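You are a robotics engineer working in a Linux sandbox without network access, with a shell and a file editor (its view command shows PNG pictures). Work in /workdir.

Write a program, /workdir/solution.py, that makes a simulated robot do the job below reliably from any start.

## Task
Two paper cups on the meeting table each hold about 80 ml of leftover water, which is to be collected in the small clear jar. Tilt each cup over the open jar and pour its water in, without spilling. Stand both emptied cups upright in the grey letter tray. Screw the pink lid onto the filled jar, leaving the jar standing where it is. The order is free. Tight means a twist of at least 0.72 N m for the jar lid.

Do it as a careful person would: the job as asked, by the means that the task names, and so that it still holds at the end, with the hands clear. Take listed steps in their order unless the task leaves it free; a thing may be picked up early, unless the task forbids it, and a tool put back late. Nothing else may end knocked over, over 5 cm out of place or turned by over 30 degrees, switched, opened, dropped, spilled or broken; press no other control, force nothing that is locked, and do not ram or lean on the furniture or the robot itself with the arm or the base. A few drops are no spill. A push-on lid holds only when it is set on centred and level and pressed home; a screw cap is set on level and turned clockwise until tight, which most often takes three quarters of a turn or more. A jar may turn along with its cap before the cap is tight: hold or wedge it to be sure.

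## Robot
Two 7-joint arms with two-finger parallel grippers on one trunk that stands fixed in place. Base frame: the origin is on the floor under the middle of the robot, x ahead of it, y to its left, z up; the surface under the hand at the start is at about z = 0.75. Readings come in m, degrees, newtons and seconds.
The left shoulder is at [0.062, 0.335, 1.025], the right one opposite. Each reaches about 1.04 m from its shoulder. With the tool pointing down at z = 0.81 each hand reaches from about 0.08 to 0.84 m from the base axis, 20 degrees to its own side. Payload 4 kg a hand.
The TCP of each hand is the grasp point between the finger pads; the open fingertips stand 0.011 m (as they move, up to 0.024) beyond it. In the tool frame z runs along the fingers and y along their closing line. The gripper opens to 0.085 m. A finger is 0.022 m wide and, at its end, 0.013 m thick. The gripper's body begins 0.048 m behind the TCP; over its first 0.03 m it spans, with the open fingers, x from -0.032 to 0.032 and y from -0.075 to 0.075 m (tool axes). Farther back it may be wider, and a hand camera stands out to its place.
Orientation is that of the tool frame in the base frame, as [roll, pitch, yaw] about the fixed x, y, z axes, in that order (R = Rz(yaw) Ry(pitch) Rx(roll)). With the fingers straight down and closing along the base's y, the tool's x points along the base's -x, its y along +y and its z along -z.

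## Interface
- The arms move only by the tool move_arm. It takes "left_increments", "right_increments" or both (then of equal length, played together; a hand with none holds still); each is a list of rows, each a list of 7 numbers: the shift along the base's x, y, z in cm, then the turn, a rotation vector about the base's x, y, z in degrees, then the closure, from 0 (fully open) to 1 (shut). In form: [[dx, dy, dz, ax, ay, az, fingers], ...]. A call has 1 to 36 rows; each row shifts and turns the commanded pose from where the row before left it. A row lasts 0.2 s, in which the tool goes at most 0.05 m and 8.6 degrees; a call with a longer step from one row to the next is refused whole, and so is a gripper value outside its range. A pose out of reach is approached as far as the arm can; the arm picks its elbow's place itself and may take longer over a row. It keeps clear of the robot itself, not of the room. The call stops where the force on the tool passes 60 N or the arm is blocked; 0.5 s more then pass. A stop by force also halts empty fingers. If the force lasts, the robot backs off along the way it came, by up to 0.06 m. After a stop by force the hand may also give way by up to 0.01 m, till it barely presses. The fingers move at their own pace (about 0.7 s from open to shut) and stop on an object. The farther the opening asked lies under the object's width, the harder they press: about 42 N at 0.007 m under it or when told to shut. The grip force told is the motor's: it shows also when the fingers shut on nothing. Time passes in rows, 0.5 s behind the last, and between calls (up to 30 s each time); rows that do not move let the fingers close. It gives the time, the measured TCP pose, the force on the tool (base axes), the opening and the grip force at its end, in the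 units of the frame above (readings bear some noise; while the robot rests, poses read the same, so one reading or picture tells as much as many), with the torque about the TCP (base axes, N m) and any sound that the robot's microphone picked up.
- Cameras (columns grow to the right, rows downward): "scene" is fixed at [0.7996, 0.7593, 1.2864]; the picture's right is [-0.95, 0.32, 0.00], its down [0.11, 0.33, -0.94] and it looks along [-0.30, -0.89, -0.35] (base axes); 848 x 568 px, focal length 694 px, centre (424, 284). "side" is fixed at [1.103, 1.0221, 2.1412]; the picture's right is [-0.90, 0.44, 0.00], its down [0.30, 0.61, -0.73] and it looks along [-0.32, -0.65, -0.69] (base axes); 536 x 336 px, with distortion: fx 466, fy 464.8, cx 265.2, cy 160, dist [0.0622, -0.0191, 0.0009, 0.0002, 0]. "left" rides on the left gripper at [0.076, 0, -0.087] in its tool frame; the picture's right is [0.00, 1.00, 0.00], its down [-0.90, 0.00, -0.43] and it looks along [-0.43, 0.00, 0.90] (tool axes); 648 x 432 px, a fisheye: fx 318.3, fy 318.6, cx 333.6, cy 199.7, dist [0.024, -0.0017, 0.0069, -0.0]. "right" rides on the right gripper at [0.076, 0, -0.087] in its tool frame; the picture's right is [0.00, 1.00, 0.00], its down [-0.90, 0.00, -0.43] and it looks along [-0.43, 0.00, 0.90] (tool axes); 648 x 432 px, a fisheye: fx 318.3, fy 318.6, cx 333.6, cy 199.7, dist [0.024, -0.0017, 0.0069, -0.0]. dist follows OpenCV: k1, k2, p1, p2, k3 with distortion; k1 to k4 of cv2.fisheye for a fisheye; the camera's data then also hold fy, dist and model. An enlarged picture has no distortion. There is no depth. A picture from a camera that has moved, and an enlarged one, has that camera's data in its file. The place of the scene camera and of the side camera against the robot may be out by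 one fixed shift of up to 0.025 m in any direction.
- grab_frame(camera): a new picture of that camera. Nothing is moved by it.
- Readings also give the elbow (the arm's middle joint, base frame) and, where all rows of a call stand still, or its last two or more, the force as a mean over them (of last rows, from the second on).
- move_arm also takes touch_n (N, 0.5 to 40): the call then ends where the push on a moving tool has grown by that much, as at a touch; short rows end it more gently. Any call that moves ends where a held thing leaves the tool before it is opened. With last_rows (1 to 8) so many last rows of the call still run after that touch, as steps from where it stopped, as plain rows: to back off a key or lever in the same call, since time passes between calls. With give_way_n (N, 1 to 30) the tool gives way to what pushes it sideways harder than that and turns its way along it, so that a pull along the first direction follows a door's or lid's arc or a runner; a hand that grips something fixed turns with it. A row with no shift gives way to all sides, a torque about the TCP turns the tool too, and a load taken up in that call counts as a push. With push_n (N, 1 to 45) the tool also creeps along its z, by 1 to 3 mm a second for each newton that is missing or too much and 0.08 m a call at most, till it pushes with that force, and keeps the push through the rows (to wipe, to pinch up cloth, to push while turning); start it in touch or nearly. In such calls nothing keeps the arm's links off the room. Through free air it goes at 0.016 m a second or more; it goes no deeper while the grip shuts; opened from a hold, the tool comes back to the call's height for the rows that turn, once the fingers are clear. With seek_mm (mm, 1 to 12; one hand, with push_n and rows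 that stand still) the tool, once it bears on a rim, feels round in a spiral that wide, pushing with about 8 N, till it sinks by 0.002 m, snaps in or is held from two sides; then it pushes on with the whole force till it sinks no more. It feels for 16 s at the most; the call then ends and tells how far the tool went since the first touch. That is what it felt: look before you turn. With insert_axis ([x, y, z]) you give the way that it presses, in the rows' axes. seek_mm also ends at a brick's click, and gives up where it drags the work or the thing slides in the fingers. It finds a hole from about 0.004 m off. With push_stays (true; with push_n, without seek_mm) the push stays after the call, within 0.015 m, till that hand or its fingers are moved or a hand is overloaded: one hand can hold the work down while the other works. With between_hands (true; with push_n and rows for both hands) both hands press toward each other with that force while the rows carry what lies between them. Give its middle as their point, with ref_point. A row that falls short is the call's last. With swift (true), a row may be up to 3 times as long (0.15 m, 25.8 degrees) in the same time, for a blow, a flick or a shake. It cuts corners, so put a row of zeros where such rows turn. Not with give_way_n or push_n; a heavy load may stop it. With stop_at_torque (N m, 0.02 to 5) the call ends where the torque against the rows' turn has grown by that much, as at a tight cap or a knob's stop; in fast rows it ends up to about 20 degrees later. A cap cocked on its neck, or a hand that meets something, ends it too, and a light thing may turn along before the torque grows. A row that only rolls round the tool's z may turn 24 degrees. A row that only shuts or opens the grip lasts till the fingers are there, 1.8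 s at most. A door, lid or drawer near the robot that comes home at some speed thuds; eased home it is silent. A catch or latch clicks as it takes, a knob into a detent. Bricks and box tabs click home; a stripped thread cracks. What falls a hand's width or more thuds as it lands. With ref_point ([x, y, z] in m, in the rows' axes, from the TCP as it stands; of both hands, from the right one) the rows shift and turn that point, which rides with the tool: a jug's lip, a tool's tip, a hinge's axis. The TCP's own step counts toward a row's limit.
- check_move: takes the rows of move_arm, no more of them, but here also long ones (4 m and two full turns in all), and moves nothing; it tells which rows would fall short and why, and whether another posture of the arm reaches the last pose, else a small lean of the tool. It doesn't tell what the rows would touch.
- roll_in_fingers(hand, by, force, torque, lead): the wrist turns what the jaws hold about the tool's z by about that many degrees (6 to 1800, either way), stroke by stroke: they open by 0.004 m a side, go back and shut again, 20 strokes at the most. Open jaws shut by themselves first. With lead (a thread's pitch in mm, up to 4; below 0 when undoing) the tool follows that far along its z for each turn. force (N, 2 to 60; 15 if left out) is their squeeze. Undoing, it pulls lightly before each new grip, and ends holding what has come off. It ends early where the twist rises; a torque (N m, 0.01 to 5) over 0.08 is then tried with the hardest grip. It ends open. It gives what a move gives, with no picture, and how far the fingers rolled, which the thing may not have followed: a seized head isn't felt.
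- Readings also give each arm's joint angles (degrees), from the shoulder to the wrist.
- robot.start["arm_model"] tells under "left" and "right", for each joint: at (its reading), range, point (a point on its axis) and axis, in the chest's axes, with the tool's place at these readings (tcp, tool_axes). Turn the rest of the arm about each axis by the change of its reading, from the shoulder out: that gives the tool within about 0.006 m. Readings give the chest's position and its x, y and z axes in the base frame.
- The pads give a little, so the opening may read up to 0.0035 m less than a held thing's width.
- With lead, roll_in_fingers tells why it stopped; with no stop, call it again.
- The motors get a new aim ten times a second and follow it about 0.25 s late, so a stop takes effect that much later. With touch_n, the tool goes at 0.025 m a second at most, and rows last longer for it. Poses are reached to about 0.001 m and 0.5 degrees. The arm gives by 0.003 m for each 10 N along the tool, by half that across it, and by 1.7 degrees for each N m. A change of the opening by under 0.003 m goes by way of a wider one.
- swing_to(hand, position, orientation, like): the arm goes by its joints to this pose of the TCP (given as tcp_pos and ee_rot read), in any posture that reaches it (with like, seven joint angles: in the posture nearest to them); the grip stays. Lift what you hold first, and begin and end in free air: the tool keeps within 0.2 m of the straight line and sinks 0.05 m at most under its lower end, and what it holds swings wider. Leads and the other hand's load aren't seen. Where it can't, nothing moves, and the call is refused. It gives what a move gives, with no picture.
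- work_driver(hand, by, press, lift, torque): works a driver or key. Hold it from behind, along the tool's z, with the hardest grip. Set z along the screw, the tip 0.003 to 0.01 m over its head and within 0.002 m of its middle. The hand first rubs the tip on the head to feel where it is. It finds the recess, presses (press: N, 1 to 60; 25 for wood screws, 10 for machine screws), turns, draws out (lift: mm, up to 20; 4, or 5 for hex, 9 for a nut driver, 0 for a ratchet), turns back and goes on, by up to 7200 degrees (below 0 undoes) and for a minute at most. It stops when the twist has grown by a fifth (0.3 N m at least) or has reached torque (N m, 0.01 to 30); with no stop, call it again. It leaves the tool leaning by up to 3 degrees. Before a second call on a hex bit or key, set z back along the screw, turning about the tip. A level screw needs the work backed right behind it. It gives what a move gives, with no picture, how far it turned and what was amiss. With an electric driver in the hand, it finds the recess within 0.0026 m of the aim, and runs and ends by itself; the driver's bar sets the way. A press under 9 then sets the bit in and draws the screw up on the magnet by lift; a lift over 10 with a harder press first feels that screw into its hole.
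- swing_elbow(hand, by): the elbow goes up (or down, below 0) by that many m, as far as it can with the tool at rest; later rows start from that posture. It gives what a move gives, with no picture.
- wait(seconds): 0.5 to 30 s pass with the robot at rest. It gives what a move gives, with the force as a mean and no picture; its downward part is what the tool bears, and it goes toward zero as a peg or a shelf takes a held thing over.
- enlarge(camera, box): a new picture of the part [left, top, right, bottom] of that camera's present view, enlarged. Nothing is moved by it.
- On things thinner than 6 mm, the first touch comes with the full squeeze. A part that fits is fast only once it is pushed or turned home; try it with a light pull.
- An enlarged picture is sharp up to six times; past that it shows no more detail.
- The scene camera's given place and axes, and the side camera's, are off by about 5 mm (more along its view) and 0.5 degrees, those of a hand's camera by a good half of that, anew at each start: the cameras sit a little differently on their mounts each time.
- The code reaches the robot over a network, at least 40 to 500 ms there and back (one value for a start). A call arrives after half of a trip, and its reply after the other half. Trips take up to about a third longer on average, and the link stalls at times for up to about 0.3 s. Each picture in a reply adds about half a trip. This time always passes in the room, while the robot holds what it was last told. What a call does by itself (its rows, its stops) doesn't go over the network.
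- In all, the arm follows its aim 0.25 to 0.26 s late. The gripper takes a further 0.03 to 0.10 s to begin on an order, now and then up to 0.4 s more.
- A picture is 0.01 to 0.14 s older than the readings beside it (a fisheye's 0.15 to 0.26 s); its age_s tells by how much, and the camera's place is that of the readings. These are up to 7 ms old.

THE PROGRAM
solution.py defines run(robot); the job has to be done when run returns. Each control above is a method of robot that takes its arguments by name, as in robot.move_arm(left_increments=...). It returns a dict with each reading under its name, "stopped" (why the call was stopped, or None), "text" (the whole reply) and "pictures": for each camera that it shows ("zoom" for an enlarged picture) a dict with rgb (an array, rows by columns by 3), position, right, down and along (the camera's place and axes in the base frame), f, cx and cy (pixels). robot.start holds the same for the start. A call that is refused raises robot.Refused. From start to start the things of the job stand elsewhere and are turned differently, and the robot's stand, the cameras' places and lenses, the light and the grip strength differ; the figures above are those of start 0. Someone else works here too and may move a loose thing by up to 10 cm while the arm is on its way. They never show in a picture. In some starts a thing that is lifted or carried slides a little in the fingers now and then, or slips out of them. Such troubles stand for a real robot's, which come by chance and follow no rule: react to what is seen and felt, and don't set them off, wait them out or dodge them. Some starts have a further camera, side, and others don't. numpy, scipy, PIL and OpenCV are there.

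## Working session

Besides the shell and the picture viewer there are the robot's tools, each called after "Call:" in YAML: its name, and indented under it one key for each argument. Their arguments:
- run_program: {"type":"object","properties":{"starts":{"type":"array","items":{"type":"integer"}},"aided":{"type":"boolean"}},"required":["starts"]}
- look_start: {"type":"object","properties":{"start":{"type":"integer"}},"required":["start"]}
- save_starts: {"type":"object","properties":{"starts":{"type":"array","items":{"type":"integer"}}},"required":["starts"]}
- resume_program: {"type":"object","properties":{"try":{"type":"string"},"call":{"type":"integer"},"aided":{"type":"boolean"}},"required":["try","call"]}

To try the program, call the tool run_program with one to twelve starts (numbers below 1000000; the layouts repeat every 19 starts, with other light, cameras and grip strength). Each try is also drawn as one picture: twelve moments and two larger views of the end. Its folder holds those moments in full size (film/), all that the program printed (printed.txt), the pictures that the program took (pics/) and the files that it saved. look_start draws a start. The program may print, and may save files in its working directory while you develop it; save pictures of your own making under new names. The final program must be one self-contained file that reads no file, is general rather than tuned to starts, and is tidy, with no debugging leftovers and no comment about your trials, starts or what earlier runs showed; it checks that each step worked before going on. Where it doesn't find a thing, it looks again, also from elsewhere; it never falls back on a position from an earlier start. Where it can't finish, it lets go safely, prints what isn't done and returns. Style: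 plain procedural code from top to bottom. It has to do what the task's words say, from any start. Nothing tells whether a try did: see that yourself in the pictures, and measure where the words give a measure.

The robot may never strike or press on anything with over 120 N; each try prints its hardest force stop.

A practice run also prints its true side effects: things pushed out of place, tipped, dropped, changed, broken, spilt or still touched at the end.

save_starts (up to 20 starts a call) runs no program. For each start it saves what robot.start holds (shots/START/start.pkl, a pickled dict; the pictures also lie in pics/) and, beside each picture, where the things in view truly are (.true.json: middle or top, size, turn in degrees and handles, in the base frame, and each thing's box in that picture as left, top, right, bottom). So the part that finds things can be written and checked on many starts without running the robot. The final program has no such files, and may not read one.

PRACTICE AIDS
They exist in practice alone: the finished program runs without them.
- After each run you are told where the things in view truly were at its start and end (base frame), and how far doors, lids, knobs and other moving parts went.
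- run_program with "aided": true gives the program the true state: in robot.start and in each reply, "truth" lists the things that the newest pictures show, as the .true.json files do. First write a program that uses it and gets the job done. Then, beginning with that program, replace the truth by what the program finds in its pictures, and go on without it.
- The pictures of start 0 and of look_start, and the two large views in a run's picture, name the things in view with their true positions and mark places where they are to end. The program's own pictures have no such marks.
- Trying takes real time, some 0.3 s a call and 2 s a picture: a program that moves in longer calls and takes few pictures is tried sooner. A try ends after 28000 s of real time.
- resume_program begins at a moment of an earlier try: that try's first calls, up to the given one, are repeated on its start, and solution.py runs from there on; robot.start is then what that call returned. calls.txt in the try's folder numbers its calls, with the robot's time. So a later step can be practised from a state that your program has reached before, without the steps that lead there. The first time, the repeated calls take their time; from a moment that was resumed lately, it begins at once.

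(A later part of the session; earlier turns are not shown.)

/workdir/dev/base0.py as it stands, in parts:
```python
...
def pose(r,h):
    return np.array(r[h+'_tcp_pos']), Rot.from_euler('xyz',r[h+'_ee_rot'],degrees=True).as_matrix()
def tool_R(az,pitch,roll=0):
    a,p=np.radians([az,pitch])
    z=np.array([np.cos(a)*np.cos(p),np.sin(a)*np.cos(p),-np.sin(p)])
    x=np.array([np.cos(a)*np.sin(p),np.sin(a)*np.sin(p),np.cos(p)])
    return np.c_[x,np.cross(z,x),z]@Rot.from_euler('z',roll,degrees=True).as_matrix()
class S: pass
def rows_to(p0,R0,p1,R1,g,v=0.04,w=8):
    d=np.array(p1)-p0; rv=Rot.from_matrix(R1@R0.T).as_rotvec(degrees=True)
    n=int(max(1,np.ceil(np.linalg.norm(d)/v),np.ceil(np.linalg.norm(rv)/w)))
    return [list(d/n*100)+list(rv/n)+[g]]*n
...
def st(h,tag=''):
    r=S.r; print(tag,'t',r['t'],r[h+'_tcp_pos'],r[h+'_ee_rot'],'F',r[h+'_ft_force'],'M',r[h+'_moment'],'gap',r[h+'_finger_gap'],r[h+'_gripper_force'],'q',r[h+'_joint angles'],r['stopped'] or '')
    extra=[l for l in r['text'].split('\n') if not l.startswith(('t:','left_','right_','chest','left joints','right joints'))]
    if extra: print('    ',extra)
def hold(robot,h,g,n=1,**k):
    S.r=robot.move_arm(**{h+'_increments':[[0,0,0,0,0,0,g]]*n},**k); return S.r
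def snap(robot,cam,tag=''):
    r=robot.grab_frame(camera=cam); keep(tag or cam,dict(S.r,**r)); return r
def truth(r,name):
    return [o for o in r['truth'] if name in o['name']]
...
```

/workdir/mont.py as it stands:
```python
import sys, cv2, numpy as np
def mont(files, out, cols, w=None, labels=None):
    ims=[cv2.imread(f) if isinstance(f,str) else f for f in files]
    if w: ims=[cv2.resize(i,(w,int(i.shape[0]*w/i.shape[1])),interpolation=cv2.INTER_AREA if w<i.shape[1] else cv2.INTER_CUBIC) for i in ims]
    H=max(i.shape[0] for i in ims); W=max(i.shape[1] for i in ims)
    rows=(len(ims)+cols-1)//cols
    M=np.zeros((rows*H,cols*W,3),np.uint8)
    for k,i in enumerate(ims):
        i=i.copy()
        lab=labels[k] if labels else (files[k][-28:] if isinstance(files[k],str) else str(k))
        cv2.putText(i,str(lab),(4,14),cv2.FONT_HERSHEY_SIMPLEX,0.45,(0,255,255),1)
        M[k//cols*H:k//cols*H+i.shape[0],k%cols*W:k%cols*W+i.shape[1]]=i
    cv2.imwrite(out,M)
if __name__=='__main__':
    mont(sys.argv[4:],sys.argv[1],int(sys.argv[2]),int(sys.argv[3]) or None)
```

```bash
cd /workdir; cut -c1-300 runs/005_start9/printed.txt; tail -3 runs/005_start9/calls.txt; python3 -c "
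import cv2,glob
from mont import mont
f=sorted(glob.glob('runs/005_start9/pics/*.png'))
f=[f[i] for i in (3,4,5,8,-6,-5,-4,-3,-1)]
mont([cv2.convertScaleAbs(cv2.imread(x),alpha=2.0 if 'zoom' in x else 1.2) for x in f],'v/a.png',3,600,[x[-14:] for x in f])"
```

```text
 t 127.7 [0.5666, -0.089, 1.0502] [179.9, -0.6, 0.4] F [0.0, -0.4, 0.8] M [-0.02, 0.04, 0.0] gap 0.0853 0.1 q [41.5, 61.7, 74.2, 2.4, -72.7, 117.1, -39.2] 
     ['left hand out of reach, approached as far as the arm can: row 19 (row 19: joint 4, 6 at its end (1 is at the shoulder); short by 0.011 m and 1.0 degrees)']
STOP stopped in row 11 (left hand): the force on the tool changed by as much as was asked; the commanded pose now lies on the row's line, as far along as the tool got
table t 135.0 [0.5684, -0.1004, 0.764] [-180.0, 0.0, -0.1] F [-0.4, 0.3, 0.6] M [0.02, 0.0, 0.0] gap 0.0765 0.1 q [61.9, 78.2, 74.4, 51.6, -71.1, 85.5, -12.6] stopped in row 11 (left hand): the force on the tool changed by as much as was asked; the commanded pose now lies on the row's line, as far a
     ["stopped in row 11 (left hand): the force on the tool changed by as much as was asked; the commanded pose now lies on the row's line, as far along as the tool got"]
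at t 135.9 [0.5701, -0.0997, 0.77] [-179.9, 0.0, 0.4] F [0.3, 0.7, -0.3] M [-0.03, -0.02, -0.02] gap 0.0765 0.2 q [61.6, 77.8, 74.5, 51.1, -70.7, 86.0, -13.3] 
grip t 137.7 [0.57, -0.0996, 0.7709] [-180.0, 0.0, 0.4] F [0.1, 0.1, 0.9] M [0.01, 0.0, 0.0] gap 0.0615 35.4 q [61.5, 77.7, 74.5, 51.0, -70.7, 86.1, -13.3] 
lift t 140.3 [0.5688, -0.1014, 0.9706] [-179.8, 0.0, -0.1] F [-1.2, 0.4, -0.4] M [-0.01, -0.02, -0.05] gap 0.0605 32.5 q [54.1, 64.7, 77.1, 29.3, -66.2, 106.0, -24.3] 
[{'name': 'jar lid', 'centre': [0.568, -0.101, 0.958], 'size': [0.061, 0.061, 0.015], 'yaw': -102.0, 'tilt': 0, 'foot_top_z': [0.95, 0.966]}]
wait t 143.4 [0.6713, 0.2032, 0.9965] [-179.9, 0.3, 76.6] F [-0.5, -1.1, -1.4] M [0.08, -0.04, -0.02] gap 0.0605 32.0 q [33.0, 60.2, 81.6, 44.7, -63.1, 105.5, -63.5] 
swing want [ 33.  39.   0. 129.  -1. -68.   0.] got [31.0, 39.2, -1.6, 129.4, -0.6, -68.6, 0.8] None
pre t 150.8 [0.5946, 0.0086, 0.8201] [178.1, -79.9, 34.2] F [0.3, -0.4, -0.4] M [0.02, -0.02, -0.02] gap 0.0853 0.1 q [32.0, 68.0, -0.2, 123.4, 0.1, -91.3, 0.5] 
at t 155.0 [0.6633, 0.0489, 0.7914] [179.6, -80.0, 32.3] F [0.1, -0.5, -0.2] M [0.0, 0.03, 0.0] gap 0.0853 0.1 q [31.9, 71.3, -0.3, 107.0, -0.2, -78.3, 0.4] 
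grip t 157.0 [0.6631, 0.049, 0.7918] [179.3, -79.9, 32.6] F [-0.6, 0.1, -0.3] M [-0.05, -0.05, -0.02] gap 0.0704 16.7 q [31.9, 71.3, -0.3, 107.1, -0.2, -78.3, 0.4] 
[{'name': 'plastic jar', 'centre': [0.67, 0.054, 0.797], 'size': [0.072, 0.072, 0.093], 'yaw': -9.0, 'tilt': 0, 'foot_top_z': [0.75, 0.843]}, {'name': 'jar lid', 'centre': [0.672, 0.205, 0.984], 'size': [0.061, 0.061, 0.015], 'yaw': -25.0, 'tilt': 0, 'foot_top_z': [0.977, 0.992]}]
above t 159.2 [0.6679, 0.0526, 0.9124] [179.9, 0.0, 76.9] F [0.4, 0.7, -0.6] M [-0.04, -0.02, -0.01] gap 0.0605 32.1 q [42.4, 68.0, 77.5, 39.6, -66.5, 99.2, -80.2] 
0 every row is in reach
45 every row is in reach
90 every row is in reach
135 every row is in reach
180 every row is in reach
above t 162.1 [0.6703, 0.0553, 0.8743] [-179.7, -0.1, 77.4] F [0.9, -0.5, 0.0] M [0.04, 0.03, 0.0] gap 0.0605 32.3 q [43.2, 71.1, 78.6, 42.7, -68.8, 96.6, -78.6] 
STOP stopped in row 15 (left hand): the force on the tool changed by as much as was asked; the commanded pose now lies on the row's line, as far along as the tool got
touch t 167.1 [0.6718, 0.0551, 0.8631] [-179.7, 0.0, 77.0] F [-0.5, -0.5, 0.1] M [-0.03, 0.0, -0.02] gap 0.0605 32.5 q [43.2, 71.8, 77.8, 43.3, -68.7, 95.4, -77.9] stopped in row 15 (left hand): the force on the tool changed by as much as was asked; the commanded pose now lies on the row's line, as 
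     ["stopped in row 15 (left hand): the force on the tool changed by as much as was asked; the commanded pose now lies on the row's line, as far along as the tool got"]
[{'name': 'plastic jar', 'centre': [0.67, 0.054, 0.796], 'size': [0.072, 0.072, 0.093], 'yaw': -9.0, 'tilt': 0, 'foot_top_z': [0.75, 0.843]}, {'name': 'jar lid', 'centre': [0.672, 0.055, 0.851], 'size': [0.061, 0.061, 0.015], 'yaw': -25.0, 'tilt': 0, 'foot_top_z': [0.843, 0.858]}]
95 167.3 s grab_frame
96 167.7 s grab_frame
97 168.0 s enlarge
```

View /workdir/v/a.png

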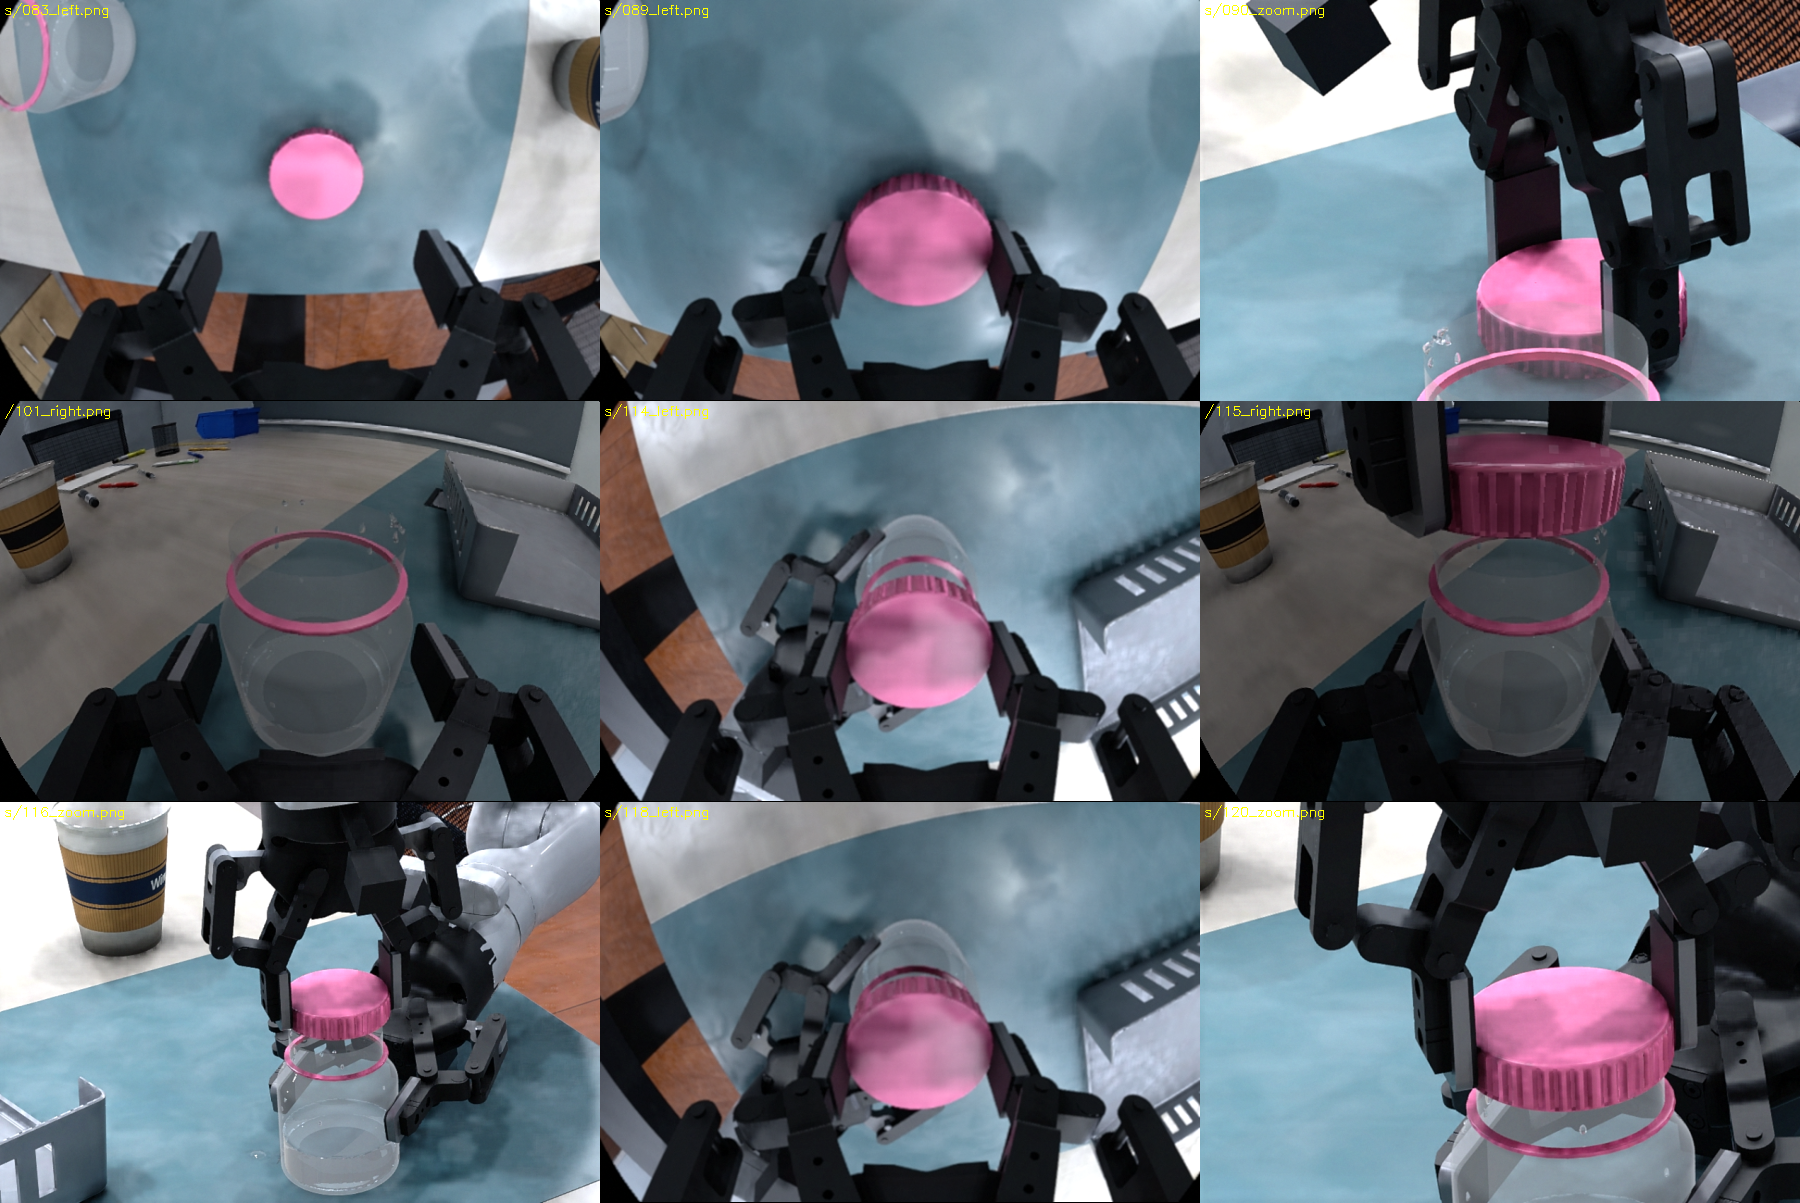

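```bash
cd /workdir; cat dev/base0.py > solution.py; cat >> solution.py <<'E'
def s2(tag):
    r=S.r; print(tag,r['t'],r['left_tcp_pos'],r['left_ee_rot'],'F',r['left_ft_force'],'M',r['left_moment'],'| R',r['right_tcp_pos'],r['right_ee_rot'][2],r['right_moment'][2],r['left_finger_gap'],[l for l in r['text'].split('\n') if not l.startswith(('t:','left_','right_','chest','left joints','right joints'))])
def tr(robot):
    r=snap(robot,'right'); print('      ',[(o['centre'],o['yaw'],o['tilt'],o['foot_top_z']) for o in truth(r,'jar')])
def run(robot):
    S.r=robot.wait(seconds=0.5); h='left'
    hold(robot,'right',1); st('right')
    hold(robot,h,1,3,push_n=10,seek_mm=4); s2('seek'); tr(robot)
    for k in range(9):
        S.r=robot.move_arm(left_increments=[[0,0,0,0,0,-4,1]]*5,push_n=8,stop_at_torque=0.8); s2('turn')
        if k%3==2: tr(robot)
        if S.r['stopped']: break
    for j in range(4):
        if S.r['stopped']: break
        hold(robot,h,1-0.072/0.085); s2('open')
        S.r=robot.move_arm(left_increments=[[0,0,0,0,0,20,1-0.072/0.085]]*6); hold(robot,h,1); s2('shut')
        for k in range(6):
            S.r=robot.move_arm(left_increments=[[0,0,0,0,0,-2,1]]*10,push_n=5,stop_at_torque=0.8); s2('turn')
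            if S.r['stopped']: break
        tr(robot)
    for k in range(4):
        S.r=robot.move_arm(left_increments=[[0,0,0,0,0,-0.5,1]]*3); s2('more')
        if abs(S.r['left_moment'][2])>1.3: break
    tr(robot)
E
```

```text
(no output)
```

Call:
resume_program:
  try: "005_start9"
  call: 97
  aided: true

```text
start 9: the program ran to its end; ended at 191 s after 13 calls; force stops 0; side effects: clip jar is still touched; clip jar/cap is still touched; picture: runs/006_start9/film.png
truly, at the start (base frame, m): paper cup middle [0.625, 0.376, 0.806], turned -168.0 degrees; plastic jar middle [0.67, 0.054, 0.796], turned -9.0 degrees; letter tray top [0.987, -0.087, 0.754], turned -78.0 degrees; paper cup middle [0.657, -0.313, 0.806], turned -122.0 degrees; jar lid middle [0.57, -0.1, 0.757], turned -90.0 degrees
truly, at the end (base frame, m): paper cup middle [0.625, 0.376, 0.806], turned -168.0 degrees; plastic jar middle [0.669, 0.052, 0.797], turned -15.0 degrees; letter tray top [0.987, -0.087, 0.754], turned -78.0 degrees; paper cup middle [0.655, -0.312, 0.806], turned -120.0 degrees; jar lid middle [0.669, 0.052, 0.841], turned -84.0 degrees; letter tray middle [0.987, -0.087, 0.783], turned -78.0 degrees; cable box lid middle [1.056, -0.05, 0.748], turned to -0.0 degrees (shut 0.0, open 105.0)
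truly, parts that move: cable box lid turns from 0 (shut) to 105 (open) degrees: -0 at the start, -0 to -0 on the way, -0 at the end
 t 171.9 [0.6627, 0.0498, 0.7913] [177.9, -80.0, 34.1] F [-0.8, -0.7, 0.0] M [-0.01, -0.03, 0.03] gap 0.0701 34.8 q [32.2, 71.4, 0.0, 107.0, -0.1, -78.5, 0.3] 
seek 177.9 [0.6695, 0.0533, 0.8416] [-179.9, 0.2, 77.0] F [-0.5, 0.8, 1.1] M [0.06, 0.03, -0.01] | R [0.6621, 0.0489, 0.7915] 34.6 -0.04 0.0602 ['the left tool went since the first touch: [-0.0023, -0.0019, -0.0081]', 'stopped in row 3 (left hand): it sank and bears again, or is held from two sides; the commanded pose is now the measured one']
       [([0.67, 0.053, 0.797], -9.0, 0, [0.75, 0.843]), ([0.67, 0.053, 0.842], -25.0, 0, [0.834, 0.85])]
turn 180.4 [0.67, 0.0528, 0.8414] [179.9, 0.2, 57.6] F [0.6, -0.3, 7.9] M [0.06, 0.16, 0.36] | R [0.6626, 0.0484, 0.7915] 34.3 -0.4 0.0602 []
turn 182.9 [0.669, 0.0521, 0.8414] [179.8, 0.2, 36.9] F [-2.4, 0.5, 7.2] M [0.09, 0.06, 0.05] | R [0.6636, 0.049, 0.7909] 33.0 -0.08 0.0602 []
turn 184.7 [0.6685, 0.0516, 0.8413] [-180.0, 0.1, 23.1] F [0.2, 0.7, 1.0] M [0.0, -0.06, -0.3] | R [0.6629, 0.0484, 0.7908] 31.7 0.26 0.0602 ['stopped in row 5 (left hand): the torque grew by the amount asked; the commanded pose is now the measured one']
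       [([0.669, 0.052, 0.797], -14.0, 0, [0.75, 0.843]), ([0.669, 0.052, 0.841], -79.0, 0, [0.834, 0.849])]
more 186.4 [0.6686, 0.052, 0.8414] [180.0, 0.1, 22.4] F [1.3, -0.6, -0.4] M [-0.02, -0.01, 0.24] | R [0.6629, 0.0488, 0.7908] 30.9 -0.15 0.0602 []
more 187.7 [0.6689, 0.052, 0.8414] [179.9, 0.2, 21.0] F [-0.5, -2.0, -0.5] M [-0.08, 0.01, 0.55] | R [0.6631, 0.0488, 0.7909] 30.7 -0.51 0.0602 []
more 189.0 [0.6688, 0.0519, 0.8414] [179.9, 0.2, 19.6] F [-0.1, -2.0, -0.4] M [-0.03, -0.05, 0.7] | R [0.6631, 0.0488, 0.7909] 30.6 -0.7 0.0602 []
more 190.4 [0.6687, 0.0518, 0.8414] [179.9, 0.1, 18.3] F [0.3, -1.6, 0.5] M [-0.04, -0.03, 0.75] | R [0.663, 0.0486, 0.7909] 30.3 -0.76 0.0602 []
       [([0.669, 0.052, 0.797], -15.0, 0, [0.75, 0.843]), ([0.669, 0.052, 0.841], -84.0, 0, [0.834, 0.849])]
```

```bash
cd /workdir; cut -c1-420 runs/006_start9/printed.txt
```

```text
 t 171.9 [0.6627, 0.0498, 0.7913] [177.9, -80.0, 34.1] F [-0.8, -0.7, 0.0] M [-0.01, -0.03, 0.03] gap 0.0701 34.8 q [32.2, 71.4, 0.0, 107.0, -0.1, -78.5, 0.3] 
seek 177.9 [0.6695, 0.0533, 0.8416] [-179.9, 0.2, 77.0] F [-0.5, 0.8, 1.1] M [0.06, 0.03, -0.01] | R [0.6621, 0.0489, 0.7915] 34.6 -0.04 0.0602 ['the left tool went since the first touch: [-0.0023, -0.0019, -0.0081]', 'stopped in row 3 (left hand): it sank and bears again, or is held from two sides; the commanded pose is now the measured one']
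       [([0.67, 0.053, 0.797], -9.0, 0, [0.75, 0.843]), ([0.67, 0.053, 0.842], -25.0, 0, [0.834, 0.85])]
turn 180.4 [0.67, 0.0528, 0.8414] [179.9, 0.2, 57.6] F [0.6, -0.3, 7.9] M [0.06, 0.16, 0.36] | R [0.6626, 0.0484, 0.7915] 34.3 -0.4 0.0602 []
turn 182.9 [0.669, 0.0521, 0.8414] [179.8, 0.2, 36.9] F [-2.4, 0.5, 7.2] M [0.09, 0.06, 0.05] | R [0.6636, 0.049, 0.7909] 33.0 -0.08 0.0602 []
turn 184.7 [0.6685, 0.0516, 0.8413] [-180.0, 0.1, 23.1] F [0.2, 0.7, 1.0] M [0.0, -0.06, -0.3] | R [0.6629, 0.0484, 0.7908] 31.7 0.26 0.0602 ['stopped in row 5 (left hand): the torque grew by the amount asked; the commanded pose is now the measured one']
       [([0.669, 0.052, 0.797], -14.0, 0, [0.75, 0.843]), ([0.669, 0.052, 0.841], -79.0, 0, [0.834, 0.849])]
more 186.4 [0.6686, 0.052, 0.8414] [180.0, 0.1, 22.4] F [1.3, -0.6, -0.4] M [-0.02, -0.01, 0.24] | R [0.6629, 0.0488, 0.7908] 30.9 -0.15 0.0602 []
more 187.7 [0.6689, 0.052, 0.8414] [179.9, 0.2, 21.0] F [-0.5, -2.0, -0.5] M [-0.08, 0.01, 0.55] | R [0.6631, 0.0488, 0.7909] 30.7 -0.51 0.0602 []
more 189.0 [0.6688, 0.0519, 0.8414] [179.9, 0.2, 19.6] F [-0.1, -2.0, -0.4] M [-0.03, -0.05, 0.7] | R [0.6631, 0.0488, 0.7909] 30.6 -0.7 0.0602 []
more 190.4 [0.6687, 0.0518, 0.8414] [179.9, 0.1, 18.3] F [0.3, -1.6, 0.5] M [-0.04, -0.03, 0.75] | R [0.663, 0.0486, 0.7909] 30.3 -0.76 0.0602 []
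       [([0.669, 0.052, 0.797], -15.0, 0, [0.75, 0.843]), ([0.669, 0.052, 0.841], -84.0, 0, [0.834, 0.849])]
```

```bash
cd /workdir; python3 -c "
import cv2,glob
from mont import mont
f=sorted(glob.glob('runs/006_start9/pics/*.png'))[-3:]; print(f)
mont([cv2.convertScaleAbs(cv2.imread(x)[:330,130:530],alpha=2.5) for x in f],'v/a.png',3,640,[x[-14:] for x in f])"
```

```text
['runs/006_start9/pics/127_right.png', 'runs/006_start9/pics/131_right.png', 'runs/006_start9/pics/137_right.png']
```

View /workdir/v/a.png

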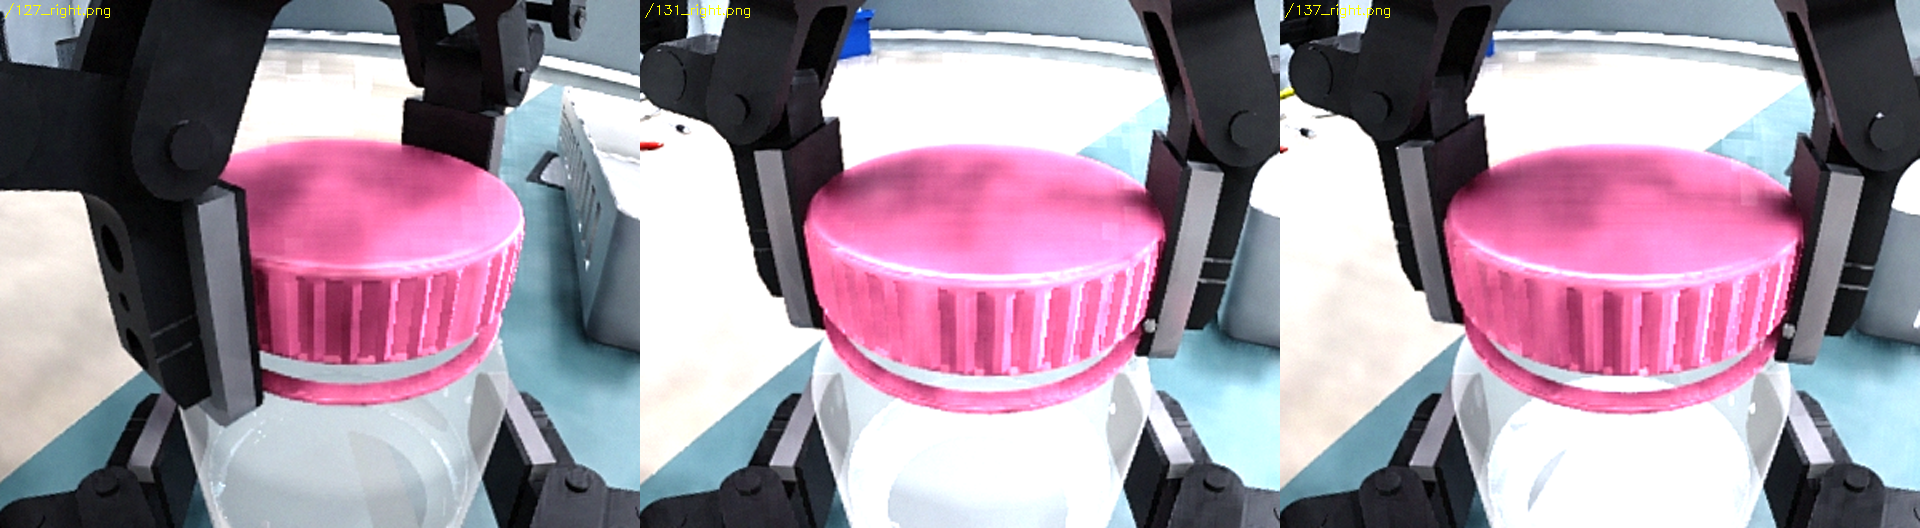

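```bash
cd /workdir; python3 - <<'E'
s=open('solution.py').read()
s=s[:s.index('def run')]+'''def run(robot):
    S.r=robot.wait(seconds=0.5); h='left'; s2('0'); tr(robot)
    hold(robot,'right',1); s2('right shut'); tr(robot)
    for k in range(4):
        S.r=robot.move_arm(left_increments=[[0,0,-0.05,0,0,0,1]]*2+[[0]*6+[1]]*3); s2('down')
    tr(robot)
    S.r=robot.move_arm(left_increments=[[0,0,0.2,0,0,0,1]]*3+[[-0.2,-0.16,0,0,0,0,1]]); s2('up'); tr(robot)
    for k in range(8):
        S.r=robot.move_arm(left_increments=[[0,0,-0.1,0,0,0,1]]*2+[[0]*6+[1]]*3); s2('down')
        if S.r['left_ft_force'][2]>6: break
    tr(robot)
'''
s=s.replace("r['left_finger_gap'],[l","r['left_finger_gap'],r['left_gripper_force'],[l[:90]")
open('solution.py','w').write(s)
E
```

```text
(no output)
```

Call:
resume_program:
  try: "005_start9"
  call: 97
  aided: true

```text
start 9: the program ran to its end; ended at 196 s after 20 calls; force stops 0; side effects: clip jar is still touched; clip jar/cap is still touched; picture: runs/007_start9/film.png
truly, at the start (base frame, m): paper cup middle [0.625, 0.376, 0.806], turned -168.0 degrees; plastic jar middle [0.67, 0.054, 0.796], turned -9.0 degrees; letter tray top [0.987, -0.087, 0.754], turned -78.0 degrees; paper cup middle [0.657, -0.313, 0.806], turned -122.0 degrees; jar lid middle [0.57, -0.1, 0.757], turned -90.0 degrees
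truly, at the end (base frame, m): paper cup middle [0.625, 0.376, 0.806], turned -168.0 degrees; plastic jar middle [0.67, 0.054, 0.796], turned -9.0 degrees; letter tray top [0.987, -0.087, 0.754], turned -78.0 degrees; paper cup middle [0.655, -0.312, 0.806], turned -120.0 degrees; jar lid middle [0.67, 0.054, 0.842], turned -25.0 degrees; letter tray middle [0.987, -0.087, 0.783], turned -78.0 degrees; cable box lid middle [1.056, -0.05, 0.748], turned to -0.0 degrees (shut 0.0, open 105.0)
truly, parts that move: cable box lid turns from 0 (shut) to 105 (open) degrees: -0 at the start, -0 to -0 on the way, -0 at the end
01] [-179.9, 0.0, 77.0] F [-0.1, 0.5, 0.4] M [0.02, 0.02, 0.0] | R [0.6627, 0.0498, 0.7913] 34.1 0.02 0.0602 30.8 []
       [([0.67, 0.054, 0.796], -9.0, 0, [0.75, 0.843]), ([0.672, 0.055, 0.85], -25.0, 0, [0.843, 0.858])]
down 174.5 [0.6718, 0.0552, 0.85] [-179.8, 0.0, 77.0] F [0.3, 0.1, 1.9] M [-0.02, 0.04, 0.02] | R [0.6627, 0.0497, 0.7913] 34.1 0.04 0.0602 30.8 []
down 176.2 [0.6718, 0.0552, 0.8499] [-179.8, 0.1, 77.0] F [-0.4, 0.2, 3.2] M [0.0, 0.05, -0.01] | R [0.6627, 0.0497, 0.7913] 34.1 0.02 0.0602 31.0 []
down 177.9 [0.6718, 0.0551, 0.8499] [-179.8, 0.1, 77.0] F [-1.0, -0.5, 4.4] M [0.01, 0.13, 0.02] | R [0.6627, 0.0497, 0.7913] 34.2 -0.01 0.0602 30.7 []
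down 179.7 [0.6718, 0.0551, 0.8498] [-179.8, 0.1, 77.0] F [-0.1, 1.2, 7.0] M [-0.05, 0.15, -0.06] | R [0.6627, 0.0497, 0.7913] 34.2 0.0 0.0602 30.9 []
       [([0.67, 0.054, 0.796], -9.0, 0, [0.75, 0.843]), ([0.672, 0.055, 0.85], -25.0, 0, [0.842, 0.858])]
up 181.5 [0.6696, 0.0534, 0.8509] [-179.9, -0.1, 77.0] F [-0.1, 0.5, -0.9] M [-0.01, 0.01, -0.01] | R [0.6628, 0.0498, 0.7913] 34.1 0.01 0.0602 30.6 []
       [([0.67, 0.054, 0.796], -9.0, 0, [0.75, 0.843]), ([0.67, 0.054, 0.852], -25.0, 0, [0.844, 0.859])]
down 183.6 [0.6698, 0.0536, 0.8494] [-179.9, -0.1, 77.0] F [0.8, -0.4, -0.1] M [0.01, 0.03, -0.01] | R [0.6628, 0.0498, 0.7913] 34.1 -0.02 0.0602 30.4 []
down 185.3 [0.6692, 0.054, 0.8473] [-179.9, -0.1, 77.0] F [0.3, 0.0, 0.8] M [0.01, 0.0, 0.0] | R [0.6628, 0.0498, 0.7913] 34.1 0.01 0.0602 31.4 []
down 187.1 [0.6689, 0.0533, 0.8464] [-179.9, -0.1, 77.0] F [0.5, 2.2, 0.2] M [-0.03, -0.07, 0.02] | R [0.6627, 0.0497, 0.7913] 34.2 -0.02 0.0602 30.6 []
down 188.8 [0.6691, 0.0532, 0.8445] [-179.9, -0.1, 77.0] F [0.6, 0.0, -0.1] M [-0.01, -0.02, -0.01] | R [0.6627, 0.0497, 0.7913] 34.1 0.02 0.0602 30.4 []
down 190.5 [0.6696, 0.0537, 0.8418] [-179.9, -0.1, 77.0] F [1.7, 0.7, -0.9] M [0.02, 0.04, 0.01] | R [0.6623, 0.0495, 0.7912] 34.3 0.03 0.0602 31.1 []
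down 192.2 [0.6698, 0.0536, 0.8418] [-179.9, -0.1, 77.0] F [-0.1, 1.5, 2.2] M [0.04, 0.0, 0.1] | R [0.6625, 0.0494, 0.7912] 34.3 -0.12 0.0602 31.2 []
down 194.0 [0.6697, 0.0537, 0.8418] [180.0, 0.0, 77.0] F [1.2, 0.7, 4.3] M [0.05, 0.05, -0.05] | R [0.6624, 0.0494, 0.7912] 34.7 0.04 0.0602 31.2 []
down 195.7 [0.6696, 0.0537, 0.8418] [180.0, 0.0, 77.0] F [1.8, 0.2, 6.5] M [0.01, 0.03, -0.05] | R [0.6624, 0.0495, 0.7912] 34.8 0.06 0.0602 31.1 []
       [([0.67, 0.054, 0.796], -9.0, 0, [0.75, 0.843]), ([0.67, 0.054, 0.842], -25.0, 0, [0.834, 0.85])]
```

```bash
cd /workdir; head -4 runs/007_start9/printed.txt | cut -c1-300; python3 -c "
import cv2,glob
from mont import mont
f=sorted(glob.glob('runs/005_start9/pics/*right.png'))[-1:]+sorted(glob.glob('runs/007_start9/pics/*right.png'))[-5:-3]; print(f)
mont([cv2.convertScaleAbs(cv2.imread(x)[:330,130:530],alpha=2.5) for x in f],'v/a.png',3,500,[x[-14:] for x in f])"
```

```text
0 170.9 [0.6719, 0.0552, 0.8501] [-179.9, 0.0, 77.0] F [0.4, -0.6, 0.3] M [0.0, 0.02, -0.02] | R [0.6628, 0.0498, 0.7913] 34.1 0.01 0.0602 30.6 []
       [([0.67, 0.054, 0.796], -9.0, 0, [0.75, 0.843]), ([0.672, 0.055, 0.85], -25.0, 0, [0.843, 0.858])]
right shut 172.4 [0.6719, 0.0552, 0.8501] [-179.9, 0.0, 77.0] F [-0.1, 0.5, 0.4] M [0.02, 0.02, 0.0] | R [0.6627, 0.0498, 0.7913] 34.1 0.02 0.0602 30.8 []
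       [([0.67, 0.054, 0.796], -9.0, 0, [0.75, 0.843]), ([0.672, 0.055, 0.85], -25.0, 0, [0.843, 0.858])]
['runs/005_start9/pics/119_right.png', 'runs/007_start9/pics/125_right.png', 'runs/007_start9/pics/127_right.png']
```

View /workdir/v/a.png

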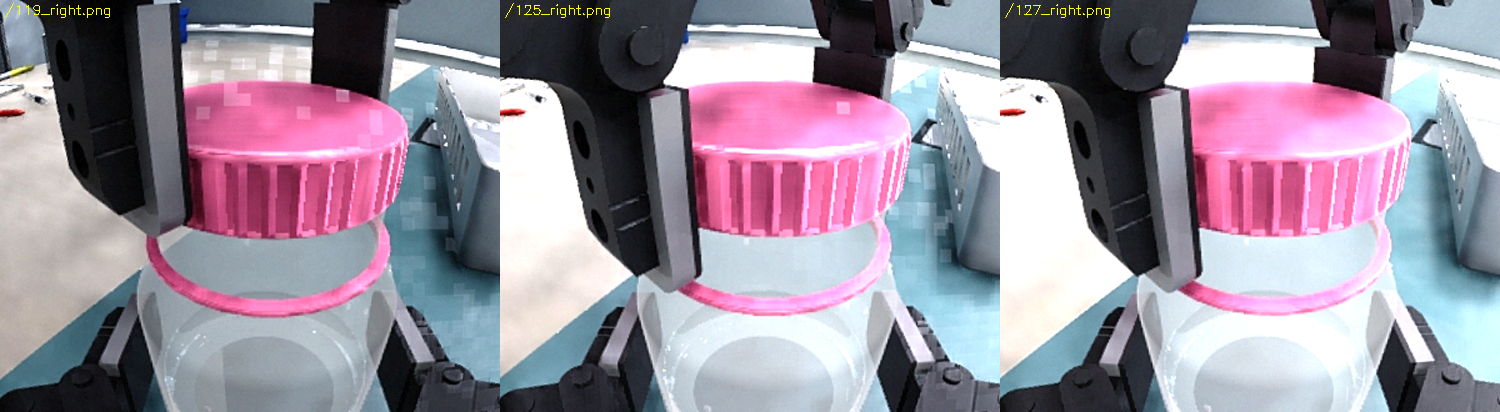

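```bash
cd /workdir; cat >> dev/base0.py <<'E'
AIM={}
def move(robot,h,p,R=None,g=0,v=0.04,w=8,**k):
    p0,R0=AIM.get(h) or pose(S.r,h)
    R=R0 if R is None else R
    rows=rows_to(p0,R0,p,R,g,v,w); AIM[h]=(np.array(p,float),R)
    for i in range(0,len(rows),36):
        S.r=robot.move_arm(**{h+'_increments':rows[i:i+36]},**k)
        if S.r['stopped'] or 'out of reach' in S.r['text']: AIM[h]=pose(S.r,h); print('STOP',(S.r['stopped'] or 'reach')[:80]); break
    return S.r
_sw=swing
def swing(robot,h,p,R,psi=0):
    _sw(robot,h,p,R,psi); AIM[h]=(np.array(p,float),R)
def s2(tag,a='left',b='right'):
    r=S.r; print(tag,r['t'],r[a+'_tcp_pos'],r[a+'_ee_rot'][2],'F',r[a+'_ft_force'],'Mz',r[a+'_moment'][2],r[b+'_moment'][2],r[b+'_ee_rot'][2],r[a+'_finger_gap'],r[a+'_gripper_force'],[l[:110] for l in r['text'].split('\n') if not l.startswith(('t:','left_','right_','chest','left joints','right joints'))] or '')
def tr(robot,cam='right'):
    r=snap(robot,cam); print('      ',[(o['centre'],o['yaw'],o['tilt']) for o in truth(r,'jar')])
E
cat dev/base0.py > solution.py; cat >> solution.py <<'E'
def run(robot):
    S.r=robot.start; Z=np.array([0,0,1.]); jar=np.array([0.67,0.054,0.75]); lid=np.array([0.57,-0.1,0.75])
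    move(robot,'right',[0.45,-0.4,1.15])
    h='left'; R=tool_R(-30,90)
    swing(robot,h,lid+0.2*Z,R)
    move(robot,h,lid+0.05*Z,R,0.1); move(robot,h,lid+0.021*Z,R,0.1,v=0.01); st(h,'at')
    hold(robot,h,1); st(h,'grip')
    move(robot,h,lid+0.2*Z,R,1); tr(robot,'left')
    move(robot,h,jar+[0,0.15,0.25],tool_R(100,90),1); st(h,'wait')
    h='right'; az=32; R=tool_R(az,10); f=np.array([np.cos(np.radians(az)),np.sin(np.radians(az)),0])
    G=jar+0.04*Z-0.002*f
    swing(robot,h,G-0.08*f+0.2*Z,R)
    move(robot,h,G-0.08*f+0.03*Z,R); move(robot,h,G-0.05*f,R); move(robot,h,G,R,v=0.01); st(h,'at')
    hold(robot,h,1); st(h,'grip'); tr(robot)
    h='left'; R=tool_R(100,90)
    move(robot,h,jar+[0,0,0.16],R,1); move(robot,h,jar+[0,0,0.12],R,1,v=0.01); s2('above'); tr(robot)
    move(robot,h,jar+[0,0,0.09],R,1,v=0.001,touch_n=4); s2('touch'); tr(robot)
    hold(robot,h,1,3,push_n=8,seek_mm=4); s2('seek'); tr(robot)
    def turn(n):
        for k in range(n):
            S.r=robot.move_arm(left_increments=[[0,0,0,0,0,-3,1]]*10,push_n=5,stop_at_torque=0.6); s2('turn')
            if S.r['stopped']: return True
    done=turn(7); tr(robot)
    for j in range(3):
        if done: break
        hold(robot,h,0.1); s2('open')
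        S.r=robot.move_arm(left_increments=[[0,0,0,0,0,21,0.1]]*10); hold(robot,h,1); s2('shut')
        done=turn(7); tr(robot)
    for k in range(14):
        S.r=robot.move_arm(left_increments=[[0,0,0,0,0,-0.5,1]]*4); s2('more')
        if k%4==3: tr(robot)
    tr(robot)
E
```

```text
(no output)
```

Call:
run_program:
  starts: [9]
  aided: true

```text
start 9: the program ran to its end; ended at 123 s after 53 calls; force stops 0; side effects: clip jar is still touched; clip jar/cap is still touched; picture: runs/008_start9/film.png
truly, at the start (base frame, m): paper cup middle [0.625, 0.376, 0.806], turned -168.0 degrees; plastic jar middle [0.67, 0.054, 0.796], turned -9.0 degrees; letter tray top [0.987, -0.087, 0.754], turned -78.0 degrees; paper cup middle [0.657, -0.313, 0.806], turned -122.0 degrees; jar lid middle [0.57, -0.1, 0.757], turned -90.0 degrees
truly, at the end (base frame, m): paper cup middle [0.625, 0.376, 0.806], turned -168.0 degrees; plastic jar middle [0.668, 0.052, 0.797], turned -17.0 degrees; letter tray top [0.987, -0.087, 0.754], turned -78.0 degrees; paper cup middle [0.657, -0.313, 0.806], turned -122.0 degrees; jar lid middle [0.668, 0.052, 0.839], turned 121.0 degrees; letter tray middle [0.987, -0.087, 0.783], turned -78.0 degrees; cable box lid middle [1.056, -0.05, 0.748], turned to -0.0 degrees (shut 0.0, open 105.0)
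truly, parts that move: cable box lid turns from 0 (shut) to 105 (open) degrees: -0 at the start, -0 to -0 on the way, -0 at the end
turn 81.3 [0.6698, 0.0532, 0.8539] -49.9 F [1.4, -2.0, 5.3] Mz 0.05 0.0 32.4 0.0613 35.9 
turn 84.2 [0.6693, 0.0533, 0.8535] -80.0 F [1.1, -0.5, 5.0] Mz 0.05 -0.08 33.0 0.0613 35.8 
turn 86.9 [0.6695, 0.0531, 0.8531] -109.7 F [0.9, 0.4, 5.6] Mz 0.09 -0.04 32.2 0.0613 35.5 
       [([0.67, 0.053, 0.797], -9.0, 0), ([0.67, 0.053, 0.84], -169.0, 0)]
open 88.8 [0.6697, 0.053, 0.8531] -109.7 F [0.2, 0.1, -0.7] Mz -0.01 -0.01 32.4 0.0768 0.0 
shut 94.7 [0.6689, 0.055, 0.8505] 100.1 F [1.5, -0.2, 2.4] Mz 0.0 0.01 32.3 0.0613 35.2 
turn 97.4 [0.6696, 0.0541, 0.8501] 70.1 F [2.8, 0.4, 4.5] Mz 0.05 -0.06 31.9 0.0613 35.1 
turn 99.6 [0.6698, 0.0535, 0.8501] 55.3 F [0.6, 0.4, 0.9] Mz -0.02 0.05 31.5 0.0613 35.3 ['stopped in row 6 (left hand): the torque grew by the amount asked; the commanded pose is now the measured one']
       [([0.669, 0.053, 0.797], -10.0, 0), ([0.669, 0.052, 0.839], 146.0, 0)]
more 101.4 [0.6698, 0.0539, 0.8501] 54.3 F [0.2, -1.7, 0.3] Mz 0.46 -0.43 30.6 0.0613 35.2 
more 103.0 [0.6699, 0.0538, 0.8501] 52.7 F [0.4, 0.1, 0.3] Mz 0.7 -0.72 30.5 0.0613 35.6 
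more 104.5 [0.67, 0.0539, 0.85] 50.9 F [0.3, -1.3, 0.4] Mz 0.82 -0.77 30.4 0.0613 35.7 
more 106.0 [0.6697, 0.0537, 0.85] 48.9 F [-0.9, -1.1, -0.3] Mz 0.85 -0.85 30.0 0.0613 35.5 
       [([0.669, 0.052, 0.797], -13.0, 0), ([0.669, 0.052, 0.839], 140.0, 0)]
more 107.9 [0.6702, 0.0533, 0.8499] 47.1 F [0.1, -1.7, 0.0] Mz 0.94 -0.95 29.3 0.0613 36.2 
more 109.4 [0.67, 0.0538, 0.8499] 45.4 F [-0.7, -0.8, -0.4] Mz 1.01 -0.99 29.4 0.0613 35.6 
more 111.0 [0.67, 0.0536, 0.8499] 43.4 F [0.1, -1.4, -0.6] Mz 1.11 -1.11 29.8 0.0613 35.4 
more 112.5 [0.6702, 0.0538, 0.85] 41.7 F [-0.2, -2.1, 0.2] Mz 1.16 -1.15 29.9 0.0613 35.7 
       [([0.669, 0.053, 0.797], -15.0, 0), ([0.669, 0.053, 0.839], 132.0, 0)]
more 114.4 [0.6701, 0.0537, 0.8499] 39.6 F [-0.4, -2.1, 0.8] Mz 1.26 -1.25 29.6 0.0613 35.7 
more 115.9 [0.6695, 0.054, 0.8499] 37.9 F [-1.0, -3.3, -0.2] Mz 1.33 -1.29 29.9 0.0613 35.6 
more 117.4 [0.6696, 0.0538, 0.8499] 36.1 F [1.0, -2.6, 0.8] Mz 1.35 -1.33 29.6 0.0613 35.3 
more 119.0 [0.6697, 0.0537, 0.8499] 33.6 F [-0.1, -3.4, -0.7] Mz 1.37 -1.33 30.0 0.0613 35.3 
       [([0.669, 0.053, 0.797], -16.0, 0), ([0.669, 0.053, 0.839], 124.0, 0)]
more 120.8 [0.6696, 0.0535, 0.8499] 32.0 F [0.5, -1.4, -0.1] Mz 1.33 -1.32 29.6 0.0613 35.6 
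more 122.4 [0.6696, 0.0532, 0.8499] 30.4 F [-0.6, -1.9, -0.8] Mz 1.65 -1.61 29.3 0.0613 35.6 
       [([0.668, 0.052, 0.797], -17.0, 0), ([0.668, 0.052, 0.839], 121.0, 0)]
```

```bash
cd /workdir; head -32 runs/008_start9/printed.txt | cut -c1-260
```

```text
swing want [ 41.  57.  -0.  31.   0.  91. -11.] got [39.9, 57.1, -0.3, 31.8, 0.0, 91.2, -9.8] None
at t 15.2 [0.5705, -0.1004, 0.7708] [179.8, 0.1, -30.2] F [-0.5, -0.5, -0.1] M [0.03, 0.0, -0.01] gap 0.0764 0.1 q [39.7, 64.6, -0.5, 48.9, 0.3, 66.6, -9.8] 
grip t 17.1 [0.5703, -0.1003, 0.7711] [179.8, 0.1, -30.2] F [-0.6, -0.4, 0.9] M [-0.03, -0.03, 0.0] gap 0.0613 36.3 q [39.7, 64.5, -0.5, 49.0, 0.3, 66.6, -9.8] 
       [([0.67, 0.054, 0.796], -9.0, 0), ([0.569, -0.102, 0.934], -90.0, 0)]
wait t 24.8 [0.669, 0.2044, 0.9998] [-180.0, 0.0, 99.8] F [-0.4, 0.4, -0.5] M [-0.01, -0.01, -0.01] gap 0.0613 35.3 q [19.7, 47.6, 23.6, 44.1, -17.2, 90.8, -103.3] 
swing want [ 33.  39.   0. 128.  -1. -67.   0.] got [31.7, 39.3, -0.6, 128.2, -0.3, -67.3, 0.7] None
at t 39.3 [0.6681, 0.053, 0.7893] [179.7, -80.0, 32.3] F [-1.2, 0.5, 0.1] M [0.01, 0.0, 0.05] gap 0.0853 0.1 q [31.8, 71.7, -0.4, 105.7, 0.0, -77.4, 0.5] 
grip t 41.1 [0.6686, 0.0531, 0.7898] [179.7, -80.0, 32.3] F [-0.4, -0.2, -0.7] M [-0.02, -0.01, -0.02] gap 0.0702 35.6 q [31.8, 71.6, -0.4, 105.7, 0.0, -77.3, 0.5] 
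       [([0.67, 0.054, 0.796], -9.0, 0), ([0.669, 0.204, 0.986], 40.0, 0)]
above 44.9 [0.6706, 0.0532, 0.8682] 99.8 F [-1.0, 0.4, -0.5] Mz 0.04 0.02 32.3 0.0613 36.0 
       [([0.67, 0.054, 0.796], -9.0, 0), ([0.671, 0.053, 0.855], 40.0, 0)]
STOP stopped in row 18 (left hand): the force on the tool changed by as much as was a
touch 49.6 [0.6701, 0.0539, 0.8556] 99.8 F [0.2, 0.1, 0.6] Mz -0.01 -0.03 32.0 0.0613 36.0 ['stopped in row 18 (left hand): the force on the tool changed by as much as was asked; the commanded pose now l']
       [([0.67, 0.054, 0.797], -9.0, 0), ([0.67, 0.053, 0.842], 40.0, 0)]
seek 67.3 [0.6698, 0.0538, 0.8554] 99.3 F [0.2, 0.3, 11.0] Mz -0.02 0.09 32.4 0.0613 35.6 ['the left tool went since the first touch: [-0.0005, 0.0001, -0.0001]']
       [([0.67, 0.053, 0.796], -9.0, 0), ([0.67, 0.053, 0.842], 40.0, 0)]
turn 70.4 [0.6697, 0.0536, 0.8552] 70.1 F [0.3, 0.1, 6.1] Mz 0.04 -0.06 31.5 0.0613 35.8 
turn 73.1 [0.6694, 0.0534, 0.8548] 40.3 F [2.2, -0.3, 5.4] Mz 0.11 -0.05 32.1 0.0613 35.2 
turn 75.9 [0.6694, 0.0534, 0.8545] 10.4 F [1.8, -1.4, 5.5] Mz 0.04 -0.04 32.5 0.0613 35.6 
turn 78.6 [0.6696, 0.0534, 0.8543] -20.0 F [1.0, -0.4, 5.4] Mz 0.05 -0.03 32.9 0.0613 35.7 
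turn 81.3 [0.6698, 0.0532, 0.8539] -49.9 F [1.4, -2.0, 5.3] Mz 0.05 0.0 32.4 0.0613 35.9 
turn 84.2 [0.6693, 0.0533, 0.8535] -80.0 F [1.1, -0.5, 5.0] Mz 0.05 -0.08 33.0 0.0613 35.8 
turn 86.9 [0.6695, 0.0531, 0.8531] -109.7 F [0.9, 0.4, 5.6] Mz 0.09 -0.04 32.2 0.0613 35.5 
       [([0.67, 0.053, 0.797], -9.0, 0), ([0.67, 0.053, 0.84], -169.0, 0)]
open 88.8 [0.6697, 0.053, 0.8531] -109.7 F [0.2, 0.1, -0.7] Mz -0.01 -0.01 32.4 0.0768 0.0 
shut 94.7 [0.6689, 0.055, 0.8505] 100.1 F [1.5, -0.2, 2.4] Mz 0.0 0.01 32.3 0.0613 35.2 
turn 97.4 [0.6696, 0.0541, 0.8501] 70.1 F [2.8, 0.4, 4.5] Mz 0.05 -0.06 31.9 0.0613 35.1 
turn 99.6 [0.6698, 0.0535, 0.8501] 55.3 F [0.6, 0.4, 0.9] Mz -0.02 0.05 31.5 0.0613 35.3 ['stopped in row 6 (left hand): the torque grew by the amount asked; the commanded pose is now the measured one']
       [([0.669, 0.053, 0.797], -10.0, 0), ([0.669, 0.052, 0.839], 146.0, 0)]
more 101.4 [0.6698, 0.0539, 0.8501] 54.3 F [0.2, -1.7, 0.3] Mz 0.46 -0.43 30.6 0.0613 35.2 
more 103.0 [0.6699, 0.0538, 0.8501] 52.7 F [0.4, 0.1, 0.3] Mz 0.7 -0.72 30.5 0.0613 35.6 
more 104.5 [0.67, 0.0539, 0.85] 50.9 F [0.3, -1.3, 0.4] Mz 0.82 -0.77 30.4 0.0613 35.7 
```

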